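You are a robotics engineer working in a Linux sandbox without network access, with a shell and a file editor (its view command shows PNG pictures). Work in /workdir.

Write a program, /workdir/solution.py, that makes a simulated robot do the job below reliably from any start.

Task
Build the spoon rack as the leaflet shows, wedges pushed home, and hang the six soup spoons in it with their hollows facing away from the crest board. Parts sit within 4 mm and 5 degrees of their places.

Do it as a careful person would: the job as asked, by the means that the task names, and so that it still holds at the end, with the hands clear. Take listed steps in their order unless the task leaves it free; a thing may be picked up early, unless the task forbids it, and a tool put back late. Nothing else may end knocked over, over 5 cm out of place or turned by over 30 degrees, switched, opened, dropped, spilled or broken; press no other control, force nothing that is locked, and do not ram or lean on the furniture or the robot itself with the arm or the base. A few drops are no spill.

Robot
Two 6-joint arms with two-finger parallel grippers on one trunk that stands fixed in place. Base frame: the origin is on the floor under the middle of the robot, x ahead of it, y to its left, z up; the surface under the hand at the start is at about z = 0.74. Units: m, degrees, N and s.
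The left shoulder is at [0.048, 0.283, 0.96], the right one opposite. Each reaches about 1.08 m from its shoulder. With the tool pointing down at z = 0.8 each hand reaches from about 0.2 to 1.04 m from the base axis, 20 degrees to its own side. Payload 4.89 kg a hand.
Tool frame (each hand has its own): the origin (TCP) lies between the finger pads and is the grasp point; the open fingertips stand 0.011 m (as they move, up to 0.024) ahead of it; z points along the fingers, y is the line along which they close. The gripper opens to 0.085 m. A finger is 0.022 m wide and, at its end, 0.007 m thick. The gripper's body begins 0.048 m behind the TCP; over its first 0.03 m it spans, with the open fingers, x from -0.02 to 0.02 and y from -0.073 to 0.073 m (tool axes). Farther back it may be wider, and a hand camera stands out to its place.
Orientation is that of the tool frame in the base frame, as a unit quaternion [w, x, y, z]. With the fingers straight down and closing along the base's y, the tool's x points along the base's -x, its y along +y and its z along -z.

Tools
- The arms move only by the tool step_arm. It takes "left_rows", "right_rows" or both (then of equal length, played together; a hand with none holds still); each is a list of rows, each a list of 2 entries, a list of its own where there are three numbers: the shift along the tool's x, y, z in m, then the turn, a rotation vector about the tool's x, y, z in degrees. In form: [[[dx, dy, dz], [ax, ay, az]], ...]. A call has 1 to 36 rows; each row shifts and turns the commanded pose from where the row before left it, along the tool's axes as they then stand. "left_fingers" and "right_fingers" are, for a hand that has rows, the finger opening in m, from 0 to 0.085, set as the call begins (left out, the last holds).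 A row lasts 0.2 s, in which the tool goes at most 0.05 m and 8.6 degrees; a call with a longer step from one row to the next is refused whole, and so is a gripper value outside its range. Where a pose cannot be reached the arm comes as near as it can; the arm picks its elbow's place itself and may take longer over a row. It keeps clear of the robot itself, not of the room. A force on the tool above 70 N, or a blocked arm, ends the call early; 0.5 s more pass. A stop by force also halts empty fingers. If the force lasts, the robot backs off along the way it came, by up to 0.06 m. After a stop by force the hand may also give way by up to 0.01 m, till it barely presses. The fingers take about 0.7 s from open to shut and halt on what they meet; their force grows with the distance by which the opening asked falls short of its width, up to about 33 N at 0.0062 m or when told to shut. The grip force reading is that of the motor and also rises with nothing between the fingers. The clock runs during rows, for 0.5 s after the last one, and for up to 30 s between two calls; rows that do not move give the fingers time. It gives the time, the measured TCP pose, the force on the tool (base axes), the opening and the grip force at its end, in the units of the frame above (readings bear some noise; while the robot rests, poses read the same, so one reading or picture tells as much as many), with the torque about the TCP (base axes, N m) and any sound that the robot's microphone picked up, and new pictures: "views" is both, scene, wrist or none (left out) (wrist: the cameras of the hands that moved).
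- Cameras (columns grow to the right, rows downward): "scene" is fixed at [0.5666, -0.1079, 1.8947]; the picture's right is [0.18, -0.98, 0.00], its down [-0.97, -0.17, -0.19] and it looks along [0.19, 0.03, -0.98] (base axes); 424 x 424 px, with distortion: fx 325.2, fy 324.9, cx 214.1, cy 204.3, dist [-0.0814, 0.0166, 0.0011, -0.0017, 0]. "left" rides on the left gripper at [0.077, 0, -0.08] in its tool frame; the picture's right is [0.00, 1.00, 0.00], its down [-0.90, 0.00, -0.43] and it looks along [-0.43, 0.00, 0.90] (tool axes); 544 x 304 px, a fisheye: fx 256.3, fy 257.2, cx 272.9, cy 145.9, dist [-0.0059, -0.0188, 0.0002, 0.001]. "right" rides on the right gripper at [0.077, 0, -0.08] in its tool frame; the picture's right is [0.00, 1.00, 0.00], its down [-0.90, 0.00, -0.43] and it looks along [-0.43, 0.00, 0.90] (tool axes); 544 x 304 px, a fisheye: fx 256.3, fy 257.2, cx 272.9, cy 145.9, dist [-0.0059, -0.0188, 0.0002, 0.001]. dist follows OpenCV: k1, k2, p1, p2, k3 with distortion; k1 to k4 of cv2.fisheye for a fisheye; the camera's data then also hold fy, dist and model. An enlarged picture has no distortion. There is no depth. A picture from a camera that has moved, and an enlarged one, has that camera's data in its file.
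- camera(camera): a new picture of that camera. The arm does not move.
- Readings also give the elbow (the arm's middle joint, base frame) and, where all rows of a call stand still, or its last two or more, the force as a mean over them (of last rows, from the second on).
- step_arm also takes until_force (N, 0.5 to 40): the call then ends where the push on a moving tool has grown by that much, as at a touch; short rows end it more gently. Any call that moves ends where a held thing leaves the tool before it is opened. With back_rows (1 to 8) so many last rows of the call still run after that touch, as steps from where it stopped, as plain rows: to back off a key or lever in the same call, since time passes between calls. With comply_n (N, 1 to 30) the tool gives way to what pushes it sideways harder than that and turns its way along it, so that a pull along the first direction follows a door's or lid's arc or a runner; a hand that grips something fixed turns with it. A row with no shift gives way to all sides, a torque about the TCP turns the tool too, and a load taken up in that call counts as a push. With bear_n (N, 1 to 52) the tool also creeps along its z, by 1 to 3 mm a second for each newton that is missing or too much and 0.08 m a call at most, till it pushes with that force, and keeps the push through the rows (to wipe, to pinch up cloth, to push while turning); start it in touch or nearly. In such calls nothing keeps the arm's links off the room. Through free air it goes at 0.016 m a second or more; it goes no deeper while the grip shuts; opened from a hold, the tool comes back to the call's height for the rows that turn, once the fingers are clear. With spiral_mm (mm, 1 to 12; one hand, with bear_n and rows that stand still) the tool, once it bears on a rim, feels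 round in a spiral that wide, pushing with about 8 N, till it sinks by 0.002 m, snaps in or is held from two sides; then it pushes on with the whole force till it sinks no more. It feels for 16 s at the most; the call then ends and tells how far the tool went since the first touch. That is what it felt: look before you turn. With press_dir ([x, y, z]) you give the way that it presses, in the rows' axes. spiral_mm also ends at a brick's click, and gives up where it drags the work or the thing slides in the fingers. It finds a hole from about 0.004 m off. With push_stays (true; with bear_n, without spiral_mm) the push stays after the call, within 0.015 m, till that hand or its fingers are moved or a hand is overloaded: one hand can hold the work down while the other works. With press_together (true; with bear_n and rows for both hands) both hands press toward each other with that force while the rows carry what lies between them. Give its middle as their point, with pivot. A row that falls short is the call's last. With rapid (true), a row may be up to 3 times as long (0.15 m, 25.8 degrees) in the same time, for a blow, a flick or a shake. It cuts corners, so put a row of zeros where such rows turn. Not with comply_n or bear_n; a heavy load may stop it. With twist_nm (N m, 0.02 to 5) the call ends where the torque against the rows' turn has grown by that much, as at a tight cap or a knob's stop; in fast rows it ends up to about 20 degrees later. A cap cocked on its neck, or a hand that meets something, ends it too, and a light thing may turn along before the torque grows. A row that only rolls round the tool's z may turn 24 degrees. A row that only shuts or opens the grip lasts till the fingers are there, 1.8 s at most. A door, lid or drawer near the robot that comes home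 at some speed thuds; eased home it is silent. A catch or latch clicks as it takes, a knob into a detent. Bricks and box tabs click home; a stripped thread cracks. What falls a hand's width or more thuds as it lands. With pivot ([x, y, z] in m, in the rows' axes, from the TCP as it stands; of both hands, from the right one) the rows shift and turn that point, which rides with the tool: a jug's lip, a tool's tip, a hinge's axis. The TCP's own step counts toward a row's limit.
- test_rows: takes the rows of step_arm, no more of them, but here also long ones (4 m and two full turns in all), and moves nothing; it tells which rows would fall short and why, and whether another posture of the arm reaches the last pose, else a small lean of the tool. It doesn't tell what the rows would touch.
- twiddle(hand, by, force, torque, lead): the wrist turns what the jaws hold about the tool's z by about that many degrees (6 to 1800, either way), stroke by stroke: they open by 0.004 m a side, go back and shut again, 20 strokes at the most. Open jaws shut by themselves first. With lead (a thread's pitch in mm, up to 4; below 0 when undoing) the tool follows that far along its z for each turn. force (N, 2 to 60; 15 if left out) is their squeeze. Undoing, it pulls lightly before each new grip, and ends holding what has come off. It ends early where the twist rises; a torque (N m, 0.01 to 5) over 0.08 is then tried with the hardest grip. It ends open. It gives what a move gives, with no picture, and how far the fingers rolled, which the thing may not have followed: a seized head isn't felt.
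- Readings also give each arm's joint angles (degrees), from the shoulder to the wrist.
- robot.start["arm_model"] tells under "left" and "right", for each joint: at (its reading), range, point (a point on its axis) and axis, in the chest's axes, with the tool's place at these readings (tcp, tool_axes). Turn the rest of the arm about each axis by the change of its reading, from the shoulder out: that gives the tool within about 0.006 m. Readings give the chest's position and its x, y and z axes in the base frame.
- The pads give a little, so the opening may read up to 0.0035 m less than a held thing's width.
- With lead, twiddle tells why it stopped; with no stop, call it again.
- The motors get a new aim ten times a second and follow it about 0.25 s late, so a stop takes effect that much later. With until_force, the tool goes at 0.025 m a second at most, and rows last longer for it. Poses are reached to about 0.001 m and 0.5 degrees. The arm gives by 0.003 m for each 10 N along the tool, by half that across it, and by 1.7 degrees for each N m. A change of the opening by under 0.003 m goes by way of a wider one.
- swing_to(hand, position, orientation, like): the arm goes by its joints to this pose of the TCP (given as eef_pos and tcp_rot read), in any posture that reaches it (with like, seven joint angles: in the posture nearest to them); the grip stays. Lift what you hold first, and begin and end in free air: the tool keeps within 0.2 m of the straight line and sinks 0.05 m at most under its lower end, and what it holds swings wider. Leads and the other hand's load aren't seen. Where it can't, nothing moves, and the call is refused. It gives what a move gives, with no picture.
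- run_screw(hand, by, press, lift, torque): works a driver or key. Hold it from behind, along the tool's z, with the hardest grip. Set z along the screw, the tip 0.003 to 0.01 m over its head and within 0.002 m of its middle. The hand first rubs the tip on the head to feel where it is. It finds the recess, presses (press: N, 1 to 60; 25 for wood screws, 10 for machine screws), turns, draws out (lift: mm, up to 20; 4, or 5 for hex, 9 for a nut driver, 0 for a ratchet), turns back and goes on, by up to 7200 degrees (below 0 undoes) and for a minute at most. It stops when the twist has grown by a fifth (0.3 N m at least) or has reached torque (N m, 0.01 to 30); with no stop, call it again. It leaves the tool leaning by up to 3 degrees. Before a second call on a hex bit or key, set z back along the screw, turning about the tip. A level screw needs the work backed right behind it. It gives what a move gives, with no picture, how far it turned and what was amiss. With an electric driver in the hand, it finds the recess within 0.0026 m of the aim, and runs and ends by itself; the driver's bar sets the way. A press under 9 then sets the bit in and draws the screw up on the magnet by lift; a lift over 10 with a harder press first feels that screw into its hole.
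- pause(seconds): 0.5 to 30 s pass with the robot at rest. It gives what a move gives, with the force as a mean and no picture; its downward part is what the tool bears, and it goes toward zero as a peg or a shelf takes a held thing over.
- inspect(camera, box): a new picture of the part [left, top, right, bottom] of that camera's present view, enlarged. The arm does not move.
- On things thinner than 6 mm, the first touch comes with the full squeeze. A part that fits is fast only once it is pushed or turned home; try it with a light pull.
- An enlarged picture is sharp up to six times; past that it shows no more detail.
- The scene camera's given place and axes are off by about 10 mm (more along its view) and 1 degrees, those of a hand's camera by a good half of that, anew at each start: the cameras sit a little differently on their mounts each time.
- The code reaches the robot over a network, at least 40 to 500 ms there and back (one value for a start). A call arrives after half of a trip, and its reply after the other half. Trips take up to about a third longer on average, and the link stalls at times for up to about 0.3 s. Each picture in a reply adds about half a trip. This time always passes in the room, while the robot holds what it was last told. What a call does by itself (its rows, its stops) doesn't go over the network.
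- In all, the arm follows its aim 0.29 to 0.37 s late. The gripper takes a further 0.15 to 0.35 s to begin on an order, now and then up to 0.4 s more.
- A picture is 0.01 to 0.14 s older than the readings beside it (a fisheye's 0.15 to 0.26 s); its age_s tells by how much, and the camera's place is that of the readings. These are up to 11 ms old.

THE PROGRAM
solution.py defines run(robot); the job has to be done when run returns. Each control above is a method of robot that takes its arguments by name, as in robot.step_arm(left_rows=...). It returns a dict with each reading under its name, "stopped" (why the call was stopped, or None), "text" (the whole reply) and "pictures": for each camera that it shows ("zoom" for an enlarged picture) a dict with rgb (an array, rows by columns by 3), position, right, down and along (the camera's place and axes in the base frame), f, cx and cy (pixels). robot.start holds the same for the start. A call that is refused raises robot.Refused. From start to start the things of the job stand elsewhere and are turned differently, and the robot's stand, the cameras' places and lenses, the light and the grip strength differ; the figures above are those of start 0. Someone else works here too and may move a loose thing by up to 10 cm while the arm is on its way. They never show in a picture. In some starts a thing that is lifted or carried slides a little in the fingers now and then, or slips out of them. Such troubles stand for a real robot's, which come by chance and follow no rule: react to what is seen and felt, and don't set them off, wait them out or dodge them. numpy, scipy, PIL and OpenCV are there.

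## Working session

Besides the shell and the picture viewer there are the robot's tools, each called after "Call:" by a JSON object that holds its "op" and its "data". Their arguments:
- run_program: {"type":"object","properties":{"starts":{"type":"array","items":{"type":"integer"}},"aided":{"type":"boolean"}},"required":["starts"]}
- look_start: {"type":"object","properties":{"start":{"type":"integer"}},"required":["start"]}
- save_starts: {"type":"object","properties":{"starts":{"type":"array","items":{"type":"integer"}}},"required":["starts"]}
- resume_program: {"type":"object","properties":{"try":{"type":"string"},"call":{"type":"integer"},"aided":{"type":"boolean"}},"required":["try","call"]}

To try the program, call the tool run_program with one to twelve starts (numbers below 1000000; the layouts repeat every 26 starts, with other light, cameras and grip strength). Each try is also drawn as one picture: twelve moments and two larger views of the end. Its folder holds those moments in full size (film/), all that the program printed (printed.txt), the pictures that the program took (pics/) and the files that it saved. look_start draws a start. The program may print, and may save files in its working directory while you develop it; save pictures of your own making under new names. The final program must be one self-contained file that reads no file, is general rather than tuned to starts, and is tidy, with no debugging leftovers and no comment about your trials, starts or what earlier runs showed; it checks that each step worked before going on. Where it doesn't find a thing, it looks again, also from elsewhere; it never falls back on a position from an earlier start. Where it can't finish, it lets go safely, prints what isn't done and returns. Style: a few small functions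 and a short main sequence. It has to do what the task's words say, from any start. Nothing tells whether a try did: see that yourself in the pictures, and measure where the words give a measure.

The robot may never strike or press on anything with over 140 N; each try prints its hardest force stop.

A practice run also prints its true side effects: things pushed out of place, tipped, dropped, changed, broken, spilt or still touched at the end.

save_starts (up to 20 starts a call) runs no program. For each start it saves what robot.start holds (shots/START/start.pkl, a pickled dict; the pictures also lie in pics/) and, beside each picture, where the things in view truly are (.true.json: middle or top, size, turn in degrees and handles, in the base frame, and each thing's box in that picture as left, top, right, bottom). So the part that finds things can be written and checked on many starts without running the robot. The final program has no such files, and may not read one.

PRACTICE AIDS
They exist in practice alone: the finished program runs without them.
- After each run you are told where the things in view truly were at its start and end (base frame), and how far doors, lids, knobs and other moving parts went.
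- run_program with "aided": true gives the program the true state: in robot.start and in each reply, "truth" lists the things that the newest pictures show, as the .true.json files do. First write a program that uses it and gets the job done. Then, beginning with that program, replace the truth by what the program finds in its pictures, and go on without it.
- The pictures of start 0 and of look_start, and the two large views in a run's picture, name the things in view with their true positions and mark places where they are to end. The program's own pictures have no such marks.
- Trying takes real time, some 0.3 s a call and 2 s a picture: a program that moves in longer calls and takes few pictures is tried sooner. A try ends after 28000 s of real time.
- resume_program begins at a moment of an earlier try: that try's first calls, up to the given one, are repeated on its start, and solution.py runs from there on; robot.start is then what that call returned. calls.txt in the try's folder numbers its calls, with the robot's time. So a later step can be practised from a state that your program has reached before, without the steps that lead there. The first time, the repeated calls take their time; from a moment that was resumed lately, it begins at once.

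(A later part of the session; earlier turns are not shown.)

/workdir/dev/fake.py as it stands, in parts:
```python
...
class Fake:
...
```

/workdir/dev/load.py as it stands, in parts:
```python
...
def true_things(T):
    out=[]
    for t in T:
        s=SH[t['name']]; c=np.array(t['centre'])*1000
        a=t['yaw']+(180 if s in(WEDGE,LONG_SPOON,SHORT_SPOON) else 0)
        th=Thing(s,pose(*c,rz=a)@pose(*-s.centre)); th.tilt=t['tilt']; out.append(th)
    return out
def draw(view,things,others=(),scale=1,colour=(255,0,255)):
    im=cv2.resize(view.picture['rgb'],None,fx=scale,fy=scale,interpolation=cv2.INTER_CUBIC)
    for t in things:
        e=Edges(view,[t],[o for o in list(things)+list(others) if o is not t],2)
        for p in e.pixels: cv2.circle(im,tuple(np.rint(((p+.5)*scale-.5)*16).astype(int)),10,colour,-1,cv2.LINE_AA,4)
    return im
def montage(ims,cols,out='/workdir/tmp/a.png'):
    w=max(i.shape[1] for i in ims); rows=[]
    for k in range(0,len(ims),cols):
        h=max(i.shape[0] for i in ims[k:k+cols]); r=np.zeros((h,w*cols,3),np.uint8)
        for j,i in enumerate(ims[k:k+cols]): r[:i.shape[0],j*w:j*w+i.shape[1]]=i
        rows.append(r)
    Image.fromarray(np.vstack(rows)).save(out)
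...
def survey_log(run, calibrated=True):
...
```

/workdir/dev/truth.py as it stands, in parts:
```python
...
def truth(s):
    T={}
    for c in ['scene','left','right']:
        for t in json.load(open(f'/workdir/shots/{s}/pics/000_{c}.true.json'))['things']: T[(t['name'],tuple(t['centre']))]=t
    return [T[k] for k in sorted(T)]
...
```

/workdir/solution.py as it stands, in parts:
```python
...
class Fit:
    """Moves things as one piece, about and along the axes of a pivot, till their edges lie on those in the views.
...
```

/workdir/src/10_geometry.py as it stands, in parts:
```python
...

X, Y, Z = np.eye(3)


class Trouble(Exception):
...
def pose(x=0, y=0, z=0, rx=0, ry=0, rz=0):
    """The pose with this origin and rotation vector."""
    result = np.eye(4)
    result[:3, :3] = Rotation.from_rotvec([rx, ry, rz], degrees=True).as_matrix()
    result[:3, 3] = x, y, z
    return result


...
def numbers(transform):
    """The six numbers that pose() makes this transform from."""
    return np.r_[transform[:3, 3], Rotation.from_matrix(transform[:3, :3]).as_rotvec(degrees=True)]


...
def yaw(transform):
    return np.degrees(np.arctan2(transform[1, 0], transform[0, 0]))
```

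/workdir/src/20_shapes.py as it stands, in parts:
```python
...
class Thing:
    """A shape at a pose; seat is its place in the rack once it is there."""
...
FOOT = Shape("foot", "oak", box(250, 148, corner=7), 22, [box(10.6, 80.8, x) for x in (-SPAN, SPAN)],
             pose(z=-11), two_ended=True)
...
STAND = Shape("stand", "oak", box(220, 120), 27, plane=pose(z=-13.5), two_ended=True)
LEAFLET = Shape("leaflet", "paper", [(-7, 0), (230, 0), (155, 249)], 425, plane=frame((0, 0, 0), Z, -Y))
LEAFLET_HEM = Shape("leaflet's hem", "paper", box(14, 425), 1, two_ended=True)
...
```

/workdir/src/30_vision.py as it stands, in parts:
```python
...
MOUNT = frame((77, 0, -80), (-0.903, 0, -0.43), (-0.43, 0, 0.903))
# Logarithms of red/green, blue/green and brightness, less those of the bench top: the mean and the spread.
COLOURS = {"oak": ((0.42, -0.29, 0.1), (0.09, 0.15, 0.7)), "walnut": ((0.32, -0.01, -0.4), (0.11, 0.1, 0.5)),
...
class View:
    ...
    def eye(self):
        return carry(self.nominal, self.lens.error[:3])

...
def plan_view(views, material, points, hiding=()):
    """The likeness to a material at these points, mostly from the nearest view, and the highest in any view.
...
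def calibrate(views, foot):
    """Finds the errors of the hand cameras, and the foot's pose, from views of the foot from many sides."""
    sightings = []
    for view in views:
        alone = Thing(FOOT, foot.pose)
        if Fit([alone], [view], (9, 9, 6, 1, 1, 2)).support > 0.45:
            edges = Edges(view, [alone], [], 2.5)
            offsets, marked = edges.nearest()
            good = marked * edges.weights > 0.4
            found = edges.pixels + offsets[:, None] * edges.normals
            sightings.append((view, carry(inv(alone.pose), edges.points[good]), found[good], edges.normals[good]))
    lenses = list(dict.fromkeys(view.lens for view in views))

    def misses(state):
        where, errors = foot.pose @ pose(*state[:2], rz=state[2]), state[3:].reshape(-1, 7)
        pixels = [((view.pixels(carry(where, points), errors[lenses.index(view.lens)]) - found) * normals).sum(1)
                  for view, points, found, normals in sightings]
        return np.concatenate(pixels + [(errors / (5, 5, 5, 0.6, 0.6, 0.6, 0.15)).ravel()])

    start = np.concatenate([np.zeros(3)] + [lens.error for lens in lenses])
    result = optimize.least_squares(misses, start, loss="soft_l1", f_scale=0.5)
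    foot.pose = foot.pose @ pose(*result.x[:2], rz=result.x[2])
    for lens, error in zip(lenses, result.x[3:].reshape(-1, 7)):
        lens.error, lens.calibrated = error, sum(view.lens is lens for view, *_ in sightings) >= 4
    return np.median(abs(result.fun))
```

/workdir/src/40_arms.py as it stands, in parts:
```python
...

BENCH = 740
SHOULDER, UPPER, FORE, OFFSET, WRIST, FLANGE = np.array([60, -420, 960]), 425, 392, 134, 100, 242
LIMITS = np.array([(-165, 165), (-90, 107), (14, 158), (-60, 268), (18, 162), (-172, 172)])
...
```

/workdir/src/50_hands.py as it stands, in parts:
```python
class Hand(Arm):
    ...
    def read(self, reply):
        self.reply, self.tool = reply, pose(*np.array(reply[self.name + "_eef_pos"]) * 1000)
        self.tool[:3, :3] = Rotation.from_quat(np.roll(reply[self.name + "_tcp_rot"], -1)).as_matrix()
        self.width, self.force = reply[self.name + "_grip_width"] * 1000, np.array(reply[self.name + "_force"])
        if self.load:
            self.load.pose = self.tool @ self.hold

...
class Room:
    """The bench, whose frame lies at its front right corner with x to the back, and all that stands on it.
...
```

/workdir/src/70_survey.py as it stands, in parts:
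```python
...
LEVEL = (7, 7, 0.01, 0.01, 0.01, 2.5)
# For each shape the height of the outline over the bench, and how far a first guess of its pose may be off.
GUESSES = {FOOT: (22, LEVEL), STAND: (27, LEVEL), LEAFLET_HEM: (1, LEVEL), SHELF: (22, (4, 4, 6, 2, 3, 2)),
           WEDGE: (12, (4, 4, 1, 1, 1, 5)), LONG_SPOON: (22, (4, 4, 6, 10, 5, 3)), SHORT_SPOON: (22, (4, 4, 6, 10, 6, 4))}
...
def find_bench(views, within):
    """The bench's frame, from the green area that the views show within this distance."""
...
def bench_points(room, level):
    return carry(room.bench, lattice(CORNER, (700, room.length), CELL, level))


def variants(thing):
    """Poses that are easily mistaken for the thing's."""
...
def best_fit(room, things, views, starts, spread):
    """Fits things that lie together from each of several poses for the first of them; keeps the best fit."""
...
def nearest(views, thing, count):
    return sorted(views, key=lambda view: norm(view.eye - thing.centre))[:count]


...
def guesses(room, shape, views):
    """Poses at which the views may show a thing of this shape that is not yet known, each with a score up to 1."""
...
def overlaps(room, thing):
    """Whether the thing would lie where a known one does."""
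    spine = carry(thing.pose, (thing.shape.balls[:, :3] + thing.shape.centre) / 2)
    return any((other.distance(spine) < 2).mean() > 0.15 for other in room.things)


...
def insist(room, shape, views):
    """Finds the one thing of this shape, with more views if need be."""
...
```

```bash
cd /workdir; cat dev/debug.py dev/exp.py dev/fake.py dev/load.py dev/truth.py dev/build.sh tmp/c9.py tmp/f1.py tmp/v.py
```

```text
import pickle, time as _time
np.set_printoptions(precision=2, suppress=True, linewidth=190)
LOG = open("log.txt", "w")
VIEWS = []
def say(*a): print(*a, file=LOG, flush=True)
_follow = Hand.follow
def _logged(self, poses, opening=None, **options):
    before = self.tool
    result = _follow(self, poses, opening, **options)
    if options.get("views") is None:
        say(" ", self.name[0], "t%.0f" % self.reply["time_s"], "n%d" % len(poses), "" if opening is None else "open %.1f" % opening, options or "", "at", self.tool[:3, 3],
            "err", self.tool[:3, 3] - self.aim[:3, 3], "%.2f" % apart(self.tool, self.aim)[1], "F", self.force, "w%.1f" % self.width,
            "g%.0f" % self.reply[self.name + "_grip_force"], (self.reply["stopped"] or "")[:110], self.reply.get("sound") or "")
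    return result
Hand.follow = _logged
_view = Hand.view
def _viewed(self, picture):
    view = _view(self, picture)
    view.truth = self.reply.get("truth"); view.index = len(VIEWS); view.hand = self.name; view.width = self.width
    view.poses = [(t.shape.name, t.pose.copy()) for t in self.room.things]
    VIEWS.append(view)
    return view
Hand.view = _viewed
def dump(room=None):
    pickle.dump(dict(bench=room.bench if room else None, views=[dict(picture=v.picture, tcp=v.tool[:3, 3], hand=v.hand, width=v.width, bench=v.lens.bench, error=v.lens.error, truth=v.truth, poses=v.poses) for v in VIEWS]), open("log.pkl", "wb"))
SH = {"rack foot": FOOT, "rack side": SIDE, "rack shelf": SHELF, "wedge": WEDGE, "crest board": CREST, "short cherry soup spoon": SHORT_SPOON, "long ash soup spoon": LONG_SPOON}
def true_things(T):
    out = []
    for t in T:
        if t["name"] not in SH: continue
        s = SH[t["name"]]; c = np.array(t["centre"]) * 1000
        a = t["yaw"] + (180 if s in (WEDGE, LONG_SPOON, SHORT_SPOON) else 0)
        th = Thing(s, pose(*c, rz=a) @ pose(*-s.centre)); th.tilt = t["tilt"]; out.append(th)
    return out
def setup(robot, s):
    room = Room()
    hands = room.hands = [Hand(robot, room, n) for n in ("left", "right")]
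    room.things = true_things(robot.start["truth"])
    return room, hands

def park(hand):
    goal = hand.chain(np.array([0, -12, 105, 95, 90, 0.]))[0]
    if apart(goal, hand.aim)[0] > 5: hand.go(goal)

def use(hand):
    for o in hand.room.hands:
        if o is not hand: park(o)

def choose(room, thing, seat, rack, only=None, lift=0):
    best = []
    for hand in room.hands:
        for gi, grips in enumerate(GRIPS[thing.shape]):
            for turn in thing.shape.turns:
                at = thing.pose @ grips.poses
                goal = shifted(rack.pose @ seat.pose @ turn, rack.pose[:3, :3] @ seat.out * lift) @ grips.poses
                out = rack.pose[:3, :3] @ seat.out
                up = 30 if thing.shape in (SIDE, CREST) else 25
                a = np.stack([at, at @ pose(z=-40), shifted(at, Z * up)], 1)
                b = np.stack([goal, shifted(goal, out * (seat.depth + 12 - lift)), goal @ pose(z=-30)], 1)
                ja, jb = hand.joints(a), hand.joints(b)
                ca = hand.clearance(ja, grips.opening, skip=[thing]).min(1)
                cb = hand.clearance(jb, grips.width + 6, skip=[thing]).min(1)
                sl = np.minimum(hand.slack(ja).min(1), hand.slack(jb).min(1))
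                cost = grips.costs + np.maximum(15 - sl, 0) / 10 + np.maximum(4 - np.minimum(ca + 1, cb), 0) + 100 * (np.minimum(ca, cb) < 0)
                for i in range(len(cost)):
                    if only is None or only(hand, gi, grips.poses[i]): best.append((cost[i], hand, grips, i, turn, ca[i], cb[i], sl[i]))
    best.sort(key=lambda b: b[0])
    for b in best[:3]: say("   option", "%.2f" % b[0], b[1].name, b[2].width, numbers(b[2].poses[b[3]])[:3], b[2].poses[b[3]][:3, 2], b[2].poses[b[3]][:3, 0], np.array(b[5:]))
    return best[0]

def fit(things, views, spread, room, tag, pivot=None):
    f = Fit(things, views, spread, room.things, pivot)
    say("  fit", tag, [v.index for v in views], "support %.2f seen %.0f" % (f.support, f.seen), f.state)
    return f

def locate(hand, thing, n=2):
    views = []
    for _ in range(n):
        hand.go(vantage(hand, thing.centre, 150 + thing.shape.radius, views)); views.append(hand.look())
    fit([thing], views, (4, 4, 3, 8 if thing.shape.rounded else 2, 4 if thing.shape.rounded else 2, 3), hand.room, "locate " + thing.shape.name)
    return views


def pick(hand, thing, grips, i):
    views = locate(hand, thing)
    G = grips.poses[i]
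    hand.go(thing.pose @ G @ pose(z=-40), grips.opening)
    views.append(hand.look())
    fit([thing], views, (1.5, 1.5, 1.5, 1.5, 1.5, 1.5), hand.room, "pregrasp")
    goal = thing.pose @ G
    hand.settle(goal @ pose(z=-16), 1.2)
    hand.follow(between(hand.aim, hand.aim @ pose(z=13), 6), until_force=8)
    hand.settle(goal, 1.0)
    hand.grip(0)
    hand.look()
    hand.load, hand.hold = thing, inv(G @ numbers_keep(inv(goal) @ hand.tool))
    hand.shift(Z * 32, 8)
    inhand(hand)

def inhand(hand, use=False):
    view = hand.look(); thing = hand.load
    fit([thing], [view], (1.5, 0.4, 1.5, 1, 2, 1), hand.room, "in hand", hand.tool)
    if use: hand.hold = inv(hand.tool) @ thing.pose
    thing.pose = hand.tool @ hand.hold
    return view

def numbers_keep(step):
    n = numbers(step); return pose(n[0], 0, n[2], 0, n[4], 0)

def built(room): return [t for t in room.things if t.seated]

def present(hand, seat, rack, turn, use=False, up=0):
    room, thing = hand.room, hand.load
    def goal(gap): return shifted(rack.pose @ seat.pose @ turn, rack.pose[:3, :3] @ seat.out * (seat.depth + gap) + Z * up) @ inv(hand.hold)
    hand.go(shifted(goal(12), Z * up * 2))
    view = inhand(hand, use)
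    fit(built(room), [view], (1, 1, 0.01, 0.01, 0.01, 0.4), room, "rack")
    hand.settle(goal(3))
    hand.look()
    return rack.pose[:3, :3] @ seat.out

def rel(thing, seat, rack, turn): return numbers(inv(rack.pose) @ thing.pose @ inv(seat.pose @ turn) @ pose(*seat.pose[:3, 3])) - np.r_[seat.pose[:3, 3], 0, 0, 0]

def release(hand, opening):
    hand.grip(opening); hand.load = None
    hand.follow(between(hand.aim, hand.aim @ pose(z=-35), 10))

def report(hand, thing, rack):
    for t in true_things(hand.reply.get("truth") or []):
        if t.shape is thing.shape and norm(t.centre - thing.centre) < 40:
            say("  TRUE", t.shape.name, "centre in rack", carry(inv(rack.pose), t.centre), "yaw", yaw(t.pose) - yaw(rack.pose), "tilt", t.tilt, "| believed", carry(inv(rack.pose), thing.centre))
        if t.shape is FOOT: say("  TRUE foot", t.centre, yaw(t.pose), "| believed", rack.centre, yaw(rack.pose))

def spiral(hand, out, width=5, force=15):
    hand.follow([hand.aim], bear_n=force, spiral_mm=width, press_dir=(hand.aim[:3, :3].T @ -out).tolist())
    say("   text:", hand.reply["text"][-400:].replace("\n", " | "))
    hand.aim = hand.tool
# kinematic fake robot for offline tests of the planning: no physics, pictures are those of the start
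class Fake:
    class Refused(Exception): pass
    def __init__(self, s):
        self.start = start(s); self.start["truth"] = truth(s); self.state = dict(self.start); self.rows = 0; self.calls = 0
    def step_arm(self, **kw):
        self.calls += 1
        for n in ("left", "right"):
            if n + "_rows" in kw:
                T = pose(*np.array(self.state[n + "_eef_pos"]) * 1000); T[:3, :3] = Rotation.from_quat(np.roll(self.state[n + "_tcp_rot"], -1)).as_matrix()
                assert len(kw[n + "_rows"]) <= 36
                for d, a in kw[n + "_rows"]:
                    assert norm(d) <= .05 and norm(a) <= 8.6, (d, a)
                    T = T @ pose(*np.array(d) * 1000, *a); self.rows += 1
                self.state[n + "_eef_pos"] = (T[:3, 3] / 1000).tolist(); self.state[n + "_tcp_rot"] = np.roll(Rotation.from_matrix(T[:3, :3]).as_quat(), 1).tolist()
                if n + "_fingers" in kw: self.state[n + "_grip_width"] = kw[n + "_fingers"]
                c = T @ MOUNT; p = dict(self.start["pictures"][n]); p.update(position=(c[:3, 3] / 1000).tolist(), right=c[:3, 0], down=c[:3, 1], along=c[:3, 2])
                self.state["pictures"] = {n: p}
        self.state["time_s"] = self.rows * .2 + self.calls * .8; self.state["stopped"] = None
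        return dict(self.state)
import glob,sys
sys.path.insert(0,'/workdir/dev')
for _f in sorted(glob.glob('/workdir/src/*.py')): exec(compile(open(_f).read(),_f,'exec'))
from truth import *
from PIL import Image
import time
np.set_printoptions(precision=2,suppress=True,linewidth=170)
SH={'rack foot':FOOT,'rack side':SIDE,'rack shelf':SHELF,'wedge':WEDGE,'crest board':CREST,'short cherry soup spoon':SHORT_SPOON,'long ash soup spoon':LONG_SPOON}
def true_things(T):
    out=[]
    for t in T:
        s=SH[t['name']]; c=np.array(t['centre'])*1000
        a=t['yaw']+(180 if s in(WEDGE,LONG_SPOON,SHORT_SPOON) else 0)
        th=Thing(s,pose(*c,rz=a)@pose(*-s.centre)); th.tilt=t['tilt']; out.append(th)
    return out
def draw(view,things,others=(),scale=1,colour=(255,0,255)):
    im=cv2.resize(view.picture['rgb'],None,fx=scale,fy=scale,interpolation=cv2.INTER_CUBIC)
    for t in things:
        e=Edges(view,[t],[o for o in list(things)+list(others) if o is not t],2)
        for p in e.pixels: cv2.circle(im,tuple(np.rint(((p+.5)*scale-.5)*16).astype(int)),10,colour,-1,cv2.LINE_AA,4)
    return im
def montage(ims,cols,out='/workdir/tmp/a.png'):
    w=max(i.shape[1] for i in ims); rows=[]
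    for k in range(0,len(ims),cols):
        h=max(i.shape[0] for i in ims[k:k+cols]); r=np.zeros((h,w*cols,3),np.uint8)
        for j,i in enumerate(ims[k:k+cols]): r[:i.shape[0],j*w:j*w+i.shape[1]]=i
        rows.append(r)
    Image.fromarray(np.vstack(rows)).save(out)
import pickle
NAMES={s.name:s for s in (FOOT,SIDE,SHELF,WEDGE,CREST,LONG_SPOON,SHORT_SPOON,STAND)}
class _L: pass
def logged(run):
    d=glob.glob(f'/workdir/runs/{run}*/log.pkl')[0]; out=[]
    for v in pickle.load(open(d,'rb'))['views']:
        l=_L(); l.bench=v['bench']; l.error=v['error']
        w=View(v['picture'],l,v['tcp'],gripper_balls(v['width'])[:-4]) if v['hand']!='scene' else View(v['picture'],l)
        w.things=[Thing(NAMES[n],p) for n,p in v['poses'] if n in NAMES]; w.truth=v['truth']; w.hand=v['hand']; out.append(w)
    return out
def survey_log(run, calibrated=True):
    D=pickle.load(open(glob.glob(f'/workdir/runs/{run}/log.pkl')[0],'rb')); lenses={}; V=[]
    for v in D['views']:
        if v['hand'] not in lenses:
            l=lenses[v['hand']]=_L(); l.bench=v['bench']; l.true=[w['error'] for w in D['views'] if w['hand']==v['hand']][-1]
            l.error=l.true.copy() if calibrated else np.zeros(7)
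        w=View(v['picture'],lenses[v['hand']],v['tcp'],gripper_balls(v['width'])[:-4]); w.hand=v['hand']; w.truth=v['truth']; w.index=len(V)
        w.things=[Thing(NAMES[n],p) for n,p in v['poses'] if n in NAMES]; V.append(w)
    room=Room.__new__(Room); room.things=[]; room.layers=[]; room.hands=[]; room.bench=D['bench']
    return room,V
S12=[0,1,2,3,5,6,7,8,13,15,16,22]
import json,pickle
def truth(s):
    T={}
    for c in ['scene','left','right']:
        for t in json.load(open(f'/workdir/shots/{s}/pics/000_{c}.true.json'))['things']: T[(t['name'],tuple(t['centre']))]=t
    return [T[k] for k in sorted(T)]
def start(s): return pickle.load(open(f'/workdir/shots/{s}/start.pkl','rb'))
#!/bin/bash
# usage: dev/build.sh [extra files...]
cd /workdir; python - "$@" <<'P'
import glob,sys
parts=[open(f).read().strip('\n') for f in sorted(glob.glob('src/*.py'))+sys.argv[1:]]
open('solution.py','w').write('\n\n\n'.join(parts)+'\n')
P
python -m py_compile solution.py && wc -l solution.py; rm -rf __pycache__
exec(open('/workdir/dev/load.py').read())
exec(open('/workdir/dev/fake.py').read())
ims=[]
for s in map(int,sys.argv[1:]):
    r0,V=survey_log(f'014_start{s}',False); T=true_things(truth(s)); views=V[2:9]; t0=time.time()
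    n=9+5*len({v.hand for v in V[9:19] if np.abs(v.lens.true).sum()>0}); close=V[9:n]
    room=Room(Fake(s)); room.bench=r0.bench
    room.rack = insist(room, FOOT, views)
    calibrate(views, room.rack[0])
    room.bench = find_bench(views, 800)
    room.stock = insist(room, STAND, views)
    insist(room, LEAFLET_HEM, views)
    room.length = working_length(room, views)
    calibrate(views + close, room.rack[0])
    room.bench, room.wall = find_bench(views, 800), 30
    Fit(room.stock, nearest(views + close, room.stock[0], 5), LEVEL, room.things)
    take_stock(room, views)
    out=[]
    for t in room.things:
        c=[u for u in T if u.shape is t.shape]
        if c:
            u=min(c,key=lambda u:norm(u.centre-t.centre)); out.append('%s %.0f/%.0f'%(t.shape.name[:2],norm(u.centre-t.centre),(yaw(t.pose)-yaw(u.pose)+90)%180-90))
    print(s,len(out),room.length,'t%.0f'%(time.time()-t0),' '.join(out))
    pickle.dump(dict(bench=room.bench,length=room.length,clutter=room.layers[1][0].values<0,things=[(t.shape.name,t.pose) for t in room.things]),open(f'tmp/room{s}.pkl','wb'))
    im=np.dstack([(room.layers[1][0].values<0)*200]*3).astype(np.uint8)
    for t in room.things:
        for p in (carry(inv(room.bench)@t.pose,t.shape.points)[:,:2]-CORNER)/CELL: cv2.circle(im,tuple(p.astype(int)),0,(255,100,0),-1)
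    ims.append(im)
montage(ims,6,'tmp/a%s.png'%sys.argv[1])
import os,sys,time; os.chdir('/workdir/tmp'); sys.path.insert(0,'/workdir/dev')
exec(open('/workdir/solution.py').read())
from truth import *
exec(open('/workdir/dev/fake.py').read())
calibrate=lambda lens,*a: lens.error.__iadd__(1e-3)[0]
for s in map(int,sys.argv[1:]):
    r=Fake(s); t=time.time(); VIEWS.clear()
    try: run(r)
    except Trouble as e: print(s,'TROUBLE',e)
    print(s,'sim',round(r.state['time_s']),'cpu',round(time.time()-t),'views',''.join(v.hand[0] for v in VIEWS))
# v.py run cols scale idx...   (overlay of believed poses at the time of the picture)
exec(open('/workdir/dev/load.py').read())
V=logged(sys.argv[1]); ims=[]
for i in sys.argv[4:]:
    raw=i.endswith('r'); v=V[int(i.rstrip('r'))]
    im=draw(v,[] if raw else v.things,scale=float(sys.argv[3])); cv2.putText(im,i,(5,20),0,.7,(255,0,0),2); ims.append(im)
montage(ims,int(sys.argv[2]))
```

View /workdir/start0/pics/000_scene.png

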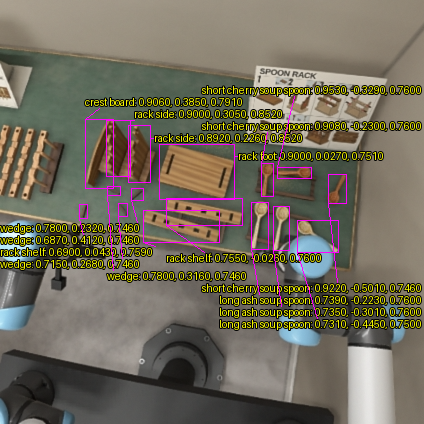

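```bash
cd /workdir; export OMP_NUM_THREADS=1 OPENBLAS_NUM_THREADS=1; cat > tmp/c10.py <<'E'
exec(open('/workdir/dev/load.py').read())
exec(open('/workdir/dev/fake.py').read())
s=int(sys.argv[1])
r0,V=survey_log(f'014_start{s}',False); T=true_things(truth(s)); views=V[2:9]
print(len(V))
room=Room(Fake(s)); room.bench=r0.bench
room.rack = insist(room, FOOT, views)
calibrate(views, room.rack[0])
room.bench = find_bench(views, 800)
room.stock = insist(room, STAND, views)
ims=[]
for score,where in guesses(room,LEAFLET_HEM,views)[:5]:
    things=[Thing(LEAFLET,where)]
    fit=best_fit(room,things,nearest(views,things[0],3),variants(things[0]),LEVEL)
    print(score,fit.support,numbers(inv(room.bench)@things[0].pose),overlaps(room,things[0]))
montage([draw(v,room.things) for v in views],3)
E
python tmp/c10.py 16; python tmp/c10.py 22
```

```text
33
0.4468205 0.41321726376526957 [434.53 347.59   0.5    0.    -0.    -3.92] False
0.3310563 0.3962949497821267 [ -11.29  336.12    0.5     0.     -0.   -179.64] False
0.31648615 0.37353021801537484 [ -11.32  336.6     0.5     0.     -0.   -179.59] False
0.2999888 0.3318081940170731 [  -8.73  170.72    0.5     0.      0.   -179.24] False
0.28123355 0.3470613435044564 [ -9.11 985.99   0.5   -0.    -0.   179.64] False
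39
0.59009635 0.5523161978265833 [413.   289.98   0.5   -0.     0.     4.04] False
0.37432182 0.35253351311911796 [528.18  60.22   0.5   -0.     0.    77.38] False
0.37423825 0.3642957948942625 [604.15  31.13   0.5    0.     0.    76.7 ] False
0.33793533 0.279604925387947 [686.88 378.94   0.5    0.     0.   175.4 ] False
0.3292616 0.372468536187136 [ 682.99  192.28    0.5    -0.      0.   -178.77] False
```

```bash
cd /workdir; export OMP_NUM_THREADS=1 OPENBLAS_NUM_THREADS=1; sed -i 's/^montage.*/montage([draw(v,room.things+[Thing(LEAFLET,guesses(room,LEAFLET_HEM,views)[0][1])]) for v in views[:4]],2)/' tmp/c10.py; python tmp/c10.py 16
```

```text
33
0.4468205 0.41321726376526957 [434.53 347.59   0.5    0.    -0.    -3.92] False
0.3310563 0.3962949497821267 [ -11.29  336.12    0.5     0.     -0.   -179.64] False
0.31648615 0.37353021801537484 [ -11.32  336.6     0.5     0.     -0.   -179.59] False
0.2999888 0.3318081940170731 [  -8.73  170.72    0.5     0.      0.   -179.24] False
0.28123355 0.3470613435044564 [ -9.11 985.99   0.5   -0.    -0.   179.64] False
```

View /workdir/tmp/a.png

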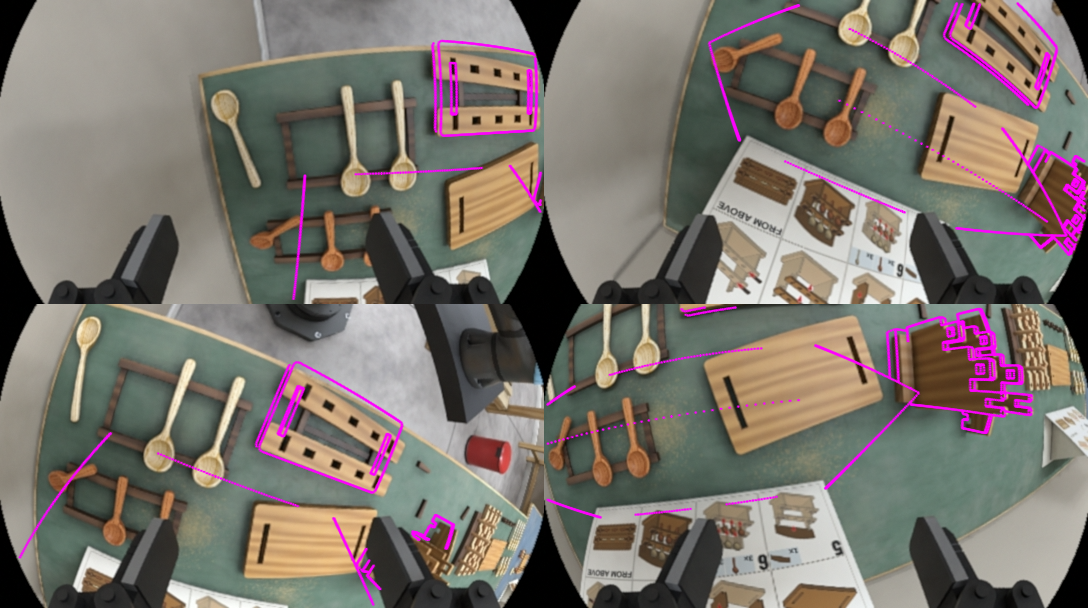

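```bash
cd /workdir; export OMP_NUM_THREADS=1 OPENBLAS_NUM_THREADS=1; cat > tmp/c11.py <<'E'
exec(open('/workdir/dev/load.py').read())
exec(open('/workdir/dev/fake.py').read())
ims=[]
for s in map(int,sys.argv[1:]):
    r0,V=survey_log(f'014_start{s}',False); T=true_things(truth(s)); views=V[2:9]
    foot=[t for t in T if t.shape is FOOT][0]
    room=Room(Fake(s)); room.bench=r0.bench
    out=[]
    for score,where in guesses(room,FOOT,views)[:5]:
        things=[Thing(FOOT,where)]
        f1=best_fit(room,things,nearest(views,things[0],1),variants(things[0]),LEVEL)
        sup=[Fit([Thing(FOOT,where)],[v],(9,9,6,1,1,2)).support for v in nearest(views,things[0],3)]
        out.append('%.2f+%.2f %s d%.0f'%(score,f1.support,np.array(sup),norm(things[0].centre-foot.centre)))
    print(s,' | '.join(out))
    ims.append((np.clip(plan_view(views,'oak',bench_points(room,22))[0],0,1)[...,None]*[255,255,255]).astype(np.uint8))
montage(ims,6)
E
python tmp/c11.py 0 1 2 3 5 6 7 8 13 15 16 22
```

```text
0 0.75+0.78 [0.81 0.83 0.88] d7 | 0.61+0.41 [0.42 0.45 0.88] d26 | 0.57+0.32 [0.81 0.38 0.  ] d24 | 0.43+0.39 [0.48 0.34 0.  ] d55 | 0.39+0.39 [0.41 0.64 0.45] d257
1 0.77+0.55 [0.83 0.79 0.77] d5 | 0.60+0.42 [0.58 0.68 0.57] d18 | 0.58+0.41 [0.51 0.58 0.48] d35 | 0.44+0.41 [0.46 0.41 0.56] d56 | 0.32+0.49 [0.5  0.37 0.55] d73
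2 0.66+0.75 [0.92 0.87 0.  ] d5 | 0.52+0.31 [0.38 0.84 0.  ] d24 | 0.48+0.42 [0.55 0.6  0.  ] d34 | 0.32+0.38 [0.4  0.45 0.55] d328 | 0.32+0.39 [0.5  0.53 0.72] d334
3 0.69+0.85 [0.98 0.93 0.77] d11 | 0.53+0.52 [0.94 0.56 0.78] d23 | 0.51+0.57 [0.97 0.55 0.36] d41 | 0.36+0.43 [0.4  0.41 0.33] d62 | 0.35+0.37 [0.4  0.37 0.52] d187
5 0.79+0.79 [0.8  0.87 0.61] d4 | 0.63+0.49 [0.47 0.61 0.43] d32 | 0.50+0.49 [0.49 0.5  0.42] d29 | 0.44+0.35 [0.45 0.39 0.33] d63 | 0.38+0.38 [0.39 0.44 0.41] d273
6 0.64+0.90 [0.95 0.62 0.67] d7 | 0.55+0.52 [0.57 0.69 0.66] d31 | 0.52+0.54 [0.95 0.45 0.47] d31 | 0.42+0.36 [0.41 0.36 0.5 ] d77 | 0.36+0.33 [0.35 0.39 0.33] d52
7 0.77+0.66 [0.83 0.89 0.55] d9 | 0.59+0.49 [0.83 0.53 0.42] d35 | 0.57+0.46 [0.54 0.53 0.45] d27 | 0.35+0.46 [0.48 0.69 0.49] d258 | 0.34+0.43 [0.5  0.47 0.38] d196
8 0.73+0.75 [0.9  0.94 0.68] d10 | 0.58+0.39 [0.54 0.56 0.67] d37 | 0.51+0.51 [0.97 0.59 0.46] d27 | 0.41+0.47 [0.57 0.29 0.4 ] d62 | 0.34+0.45 [0.59 0.46 0.51] d175
13 0.66+0.69 [0.86 0.88 0.63] d4 | 0.56+0.38 [0.56 0.57 0.64] d32 | 0.53+0.39 [0.54 0.6  0.75] d23 | 0.34+0.31 [0.54 0.48 0.56] d200 | 0.33+0.43 [0.41 0.42 0.36] d63
15 0.79+0.96 [0.96 0.7  0.93] d10 | 0.61+0.64 [0.67 0.41 0.72] d20 | 0.50+0.66 [0.67 0.48 0.78] d34 | 0.34+0.38 [0.38 0.4  0.41] d54 | 0.33+0.40 [0.38 0.33 0.64] d66
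16 0.66+0.44 [0.93 0.75 0.85] d11 | 0.53+0.28 [0.6  0.5  0.47] d34 | 0.49+0.29 [0.92 0.48 0.47] d20 | 0.39+0.81 [0.54 0.8  0.51] d205 | 0.37+0.42 [0.53 0.34 0.54] d194
22 0.75+0.80 [0.89 0.72 0.74] d3 | 0.61+0.42 [0.45 0.37 0.76] d23 | 0.53+0.51 [0.53 0.45 0.39] d33 | 0.34+0.37 [0.39 0.51 0.39] d262 | 0.33+0.38 [0.42 0.   0.54] d705
```

View /workdir/tmp/a.png

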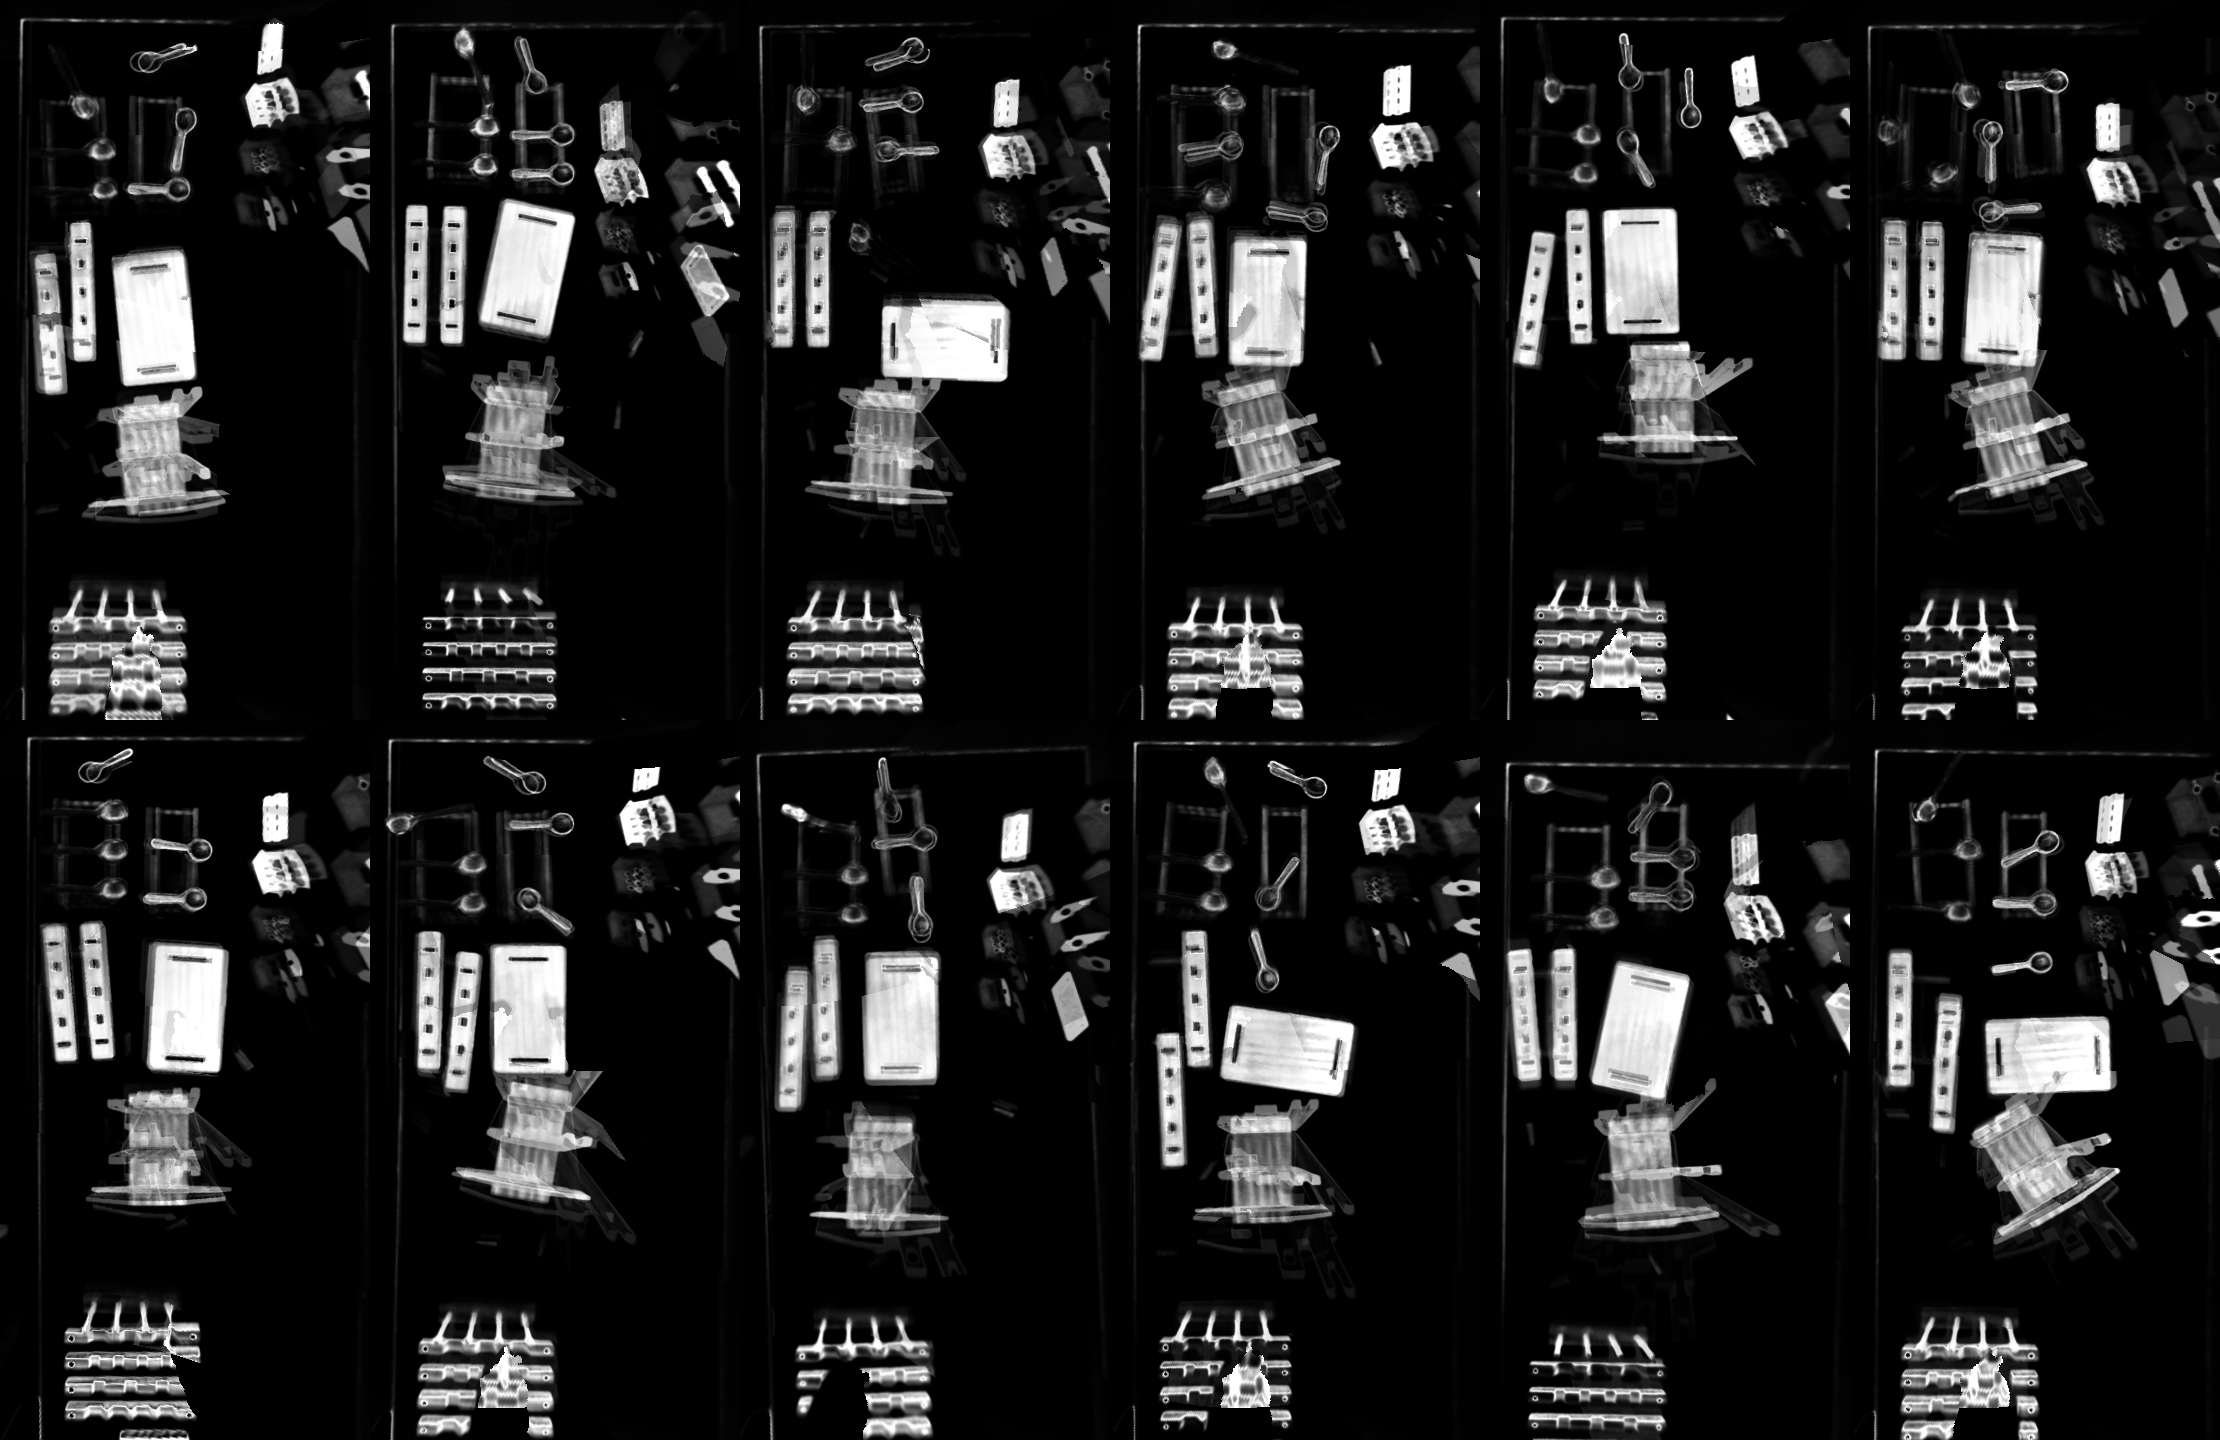

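```bash
cd /workdir; export OMP_NUM_THREADS=1 OPENBLAS_NUM_THREADS=1
python - <<'E'
import re
p='src/70_survey.py'; s=open(p).read()
s=s.replace("GUESSES = {FOOT: (22, LEVEL), STAND","GUESSES = {FOOT: (22, UNCALIBRATED), STAND")
open(p,'w').write(s)
p='src/30_vision.py'; s=open(p).read()
s=s.replace("""if Fit([alone], [view], (9, 9, 6, 1, 1, 2)).support""","""if Fit([alone], [view], UNCALIBRATED).support""")
s=s.replace("""    sightings = []
    for view in views:
        alone""","""    sightings, foot.pose = [], pose(*foot.pose[:2, 3], BENCH + FOOT.thick, rz=yaw(foot.pose))
    for view in views:
        alone""")
s=s.replace("""# Logarithms of red/green""","""UNCALIBRATED = (9, 9, 6, 1, 1, 2)
# Logarithms of red/green""")
open(p,'w').write(s)
p='src/40_arms.py'; s=open(p).read()
s=s.replace("BENCH = 740\n","")
open(p,'w').write(s)
p='src/10_geometry.py'; s=open(p).read()
s=s.replace("X, Y, Z = np.eye(3)\n","X, Y, Z = np.eye(3)\nBENCH = 740\n")
open(p,'w').write(s)
E
(python tmp/c9.py 16 22 > tmp/o1.txt 2>&1 &) ; python tmp/c9.py 1 13 > tmp/o2.txt 2>&1; sleep 10; cat tmp/o1.txt tmp/o2.txt
python - <<'E'
import sys; sys.path.insert(0,'/workdir/dev')
from truth import *
for s in range(26):
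    T=truth(s); print(s,' '.join('%s(%.0f,%.0f,%.0f|%.0f)'%(t['name'][:1] if t['name']!='rack foot' else 'F',*[1000*c for c in t['centre']],t['yaw']) for t in T if t['name'] in('wedge','rack foot','crest board')))
E
```

```text
16 16 1125 t44 fo 0/0 si 1/-0 si 1/-0 cr 0/-0 sh 1/0 sh 1/0 lo 2/-0 lo 1/1 lo 2/-0 sh 3/0 sh 1/0 sh 0/1 we 1/-0 we 0/0 we 1/1 we 1/1
22 16 1127 t39 fo 1/0 si 0/0 si 1/0 cr 0/0 sh 1/-0 sh 1/0 lo 1/0 lo 2/-1 lo 3/0 sh 2/-0 sh 2/-0 sh 3/0 we 1/-1 we 1/-0 we 1/-0 we 1/0
1 16 1119 t47 fo 0/0 si 1/0 si 1/0 cr 1/0 sh 1/1 sh 1/0 lo 1/-0 lo 1/-0 lo 2/0 sh 3/-1 sh 2/-0 sh 2/-1 we 2/-0 we 2/0 we 0/1 we 1/0
13 16 1121 t38 fo 0/0 si 0/0 si 0/0 cr 0/0 sh 1/0 sh 1/-0 lo 2/-0 lo 2/-0 lo 3/0 sh 2/-0 sh 2/1 sh 3/-3 we 1/1 we 0/0 we 1/1 we 0/0
0 c(906,385,791|-5) F(900,27,751|84) w(687,412,746|174) w(715,268,746|50) w(780,232,746|-34) w(780,316,746|70)
1 c(290,865,791|51) F(622,591,751|-33) w(159,813,746|68) w(349,588,746|-111) w(545,933,746|140) w(677,856,746|167)
2 c(879,264,791|5) F(1012,-30,751|-178) w(722,100,746|-18) w(735,167,746|77) w(852,347,746|117) w(884,-176,746|32)
3 c(851,324,791|-15) F(844,-26,751|-89) w(618,263,746|-69) w(709,423,746|4) w(715,156,746|-82) w(1065,81,746|69)
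4 c(810,341,791|-5) F(837,-22,751|-92) w(660,403,746|-166) w(661,250,746|20) w(685,162,746|-169) w(913,452,746|40)
5 c(906,283,791|-1) F(866,-54,751|89) w(697,313,746|-93) w(697,395,746|144) w(754,168,746|46) w(847,463,746|-180)
6 c(927,325,791|-15) F(895,-24,751|-86) w(698,280,746|-42) w(746,357,746|152) w(780,446,746|-158) w(782,181,746|88)
7 c(885,340,791|0) F(945,-23,751|-87) w(773,228,746|-76) w(820,50,746|-95) w(927,412,746|-24) w(1066,82,746|54)
8 c(847,309,791|9) F(855,-30,751|-90) w(632,188,746|35) w(667,115,746|15) w(776,432,746|6) w(892,435,746|97)
9 c(847,282,791|12) F(874,-81,751|-87) w(681,345,746|-43) w(692,441,746|-40) w(702,81,746|-155) w(889,359,746|-157)
10 c(879,315,791|4) F(847,-42,751|-92) w(680,211,746|-40) w(681,284,746|-45) w(776,257,746|54) w(888,428,746|-130)
11 c(791,327,791|-12) F(859,-27,751|-91) w(617,295,746|68) w(648,222,746|-78) w(681,437,746|3) w(993,228,746|100)
12 c(916,362,791|-7) F(849,8,751|-98) w(681,346,746|-121) w(763,307,746|174) w(765,454,746|86) w(775,188,746|-113)
13 c(904,-251,791|-42) F(664,-565,751|-134) w(697,-329,746|-134) w(778,-467,746|-46) w(947,-580,746|-21) w(974,-184,746|98)
14 c(915,301,791|-7) F(855,-113,751|-95) w(653,388,746|-115) w(663,135,746|83) w(756,204,746|-44) w(884,367,746|-7)
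15 c(854,360,791|-1) F(900,36,751|-172) w(657,453,746|-179) w(667,138,746|180) w(741,280,746|126) w(952,416,746|104)
16 c(348,885,791|40) F(596,615,751|-34) w(124,866,746|21) w(291,971,746|101) w(293,613,746|-51) w(319,714,746|44)
17 c(967,366,791|-21) F(875,-42,751|-72) w(653,289,746|-35) w(702,148,746|109) w(723,426,746|-12) w(744,301,746|59)
18 c(839,338,791|-2) F(843,-88,751|-94) w(715,195,746|14) w(726,292,746|132) w(745,123,746|102) w(1003,102,746|41)
19 c(835,340,791|0) F(871,-41,751|-95) w(668,328,746|76) w(716,444,746|-80) w(874,433,746|68) w(999,192,746|85)
20 c(875,314,791|-1) F(908,-41,751|-89) w(684,331,746|-127) w(721,173,746|28) w(749,108,746|37) w(777,398,746|-177)
21 c(882,333,791|27) F(869,-16,751|-88) w(637,264,746|-71) w(725,409,746|-1) w(738,155,746|124) w(764,225,746|148)
22 c(942,285,791|-31) F(943,-5,751|-3) w(605,57,746|72) w(630,116,746|5) w(723,196,746|91) w(764,381,746|-28)
23 c(921,273,791|27) F(917,-109,751|-74) w(732,117,746|109) w(736,342,746|-113) w(799,118,746|-155) w(837,444,746|-49)
24 c(945,329,791|3) F(869,-19,751|-92) w(662,146,746|62) w(726,165,746|-44) w(762,476,746|80) w(767,317,746|-45)
25 c(871,334,791|14) F(875,-21,751|90) w(640,188,746|140) w(647,116,746|-53) w(747,154,746|-161) w(751,225,746|-52)
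```

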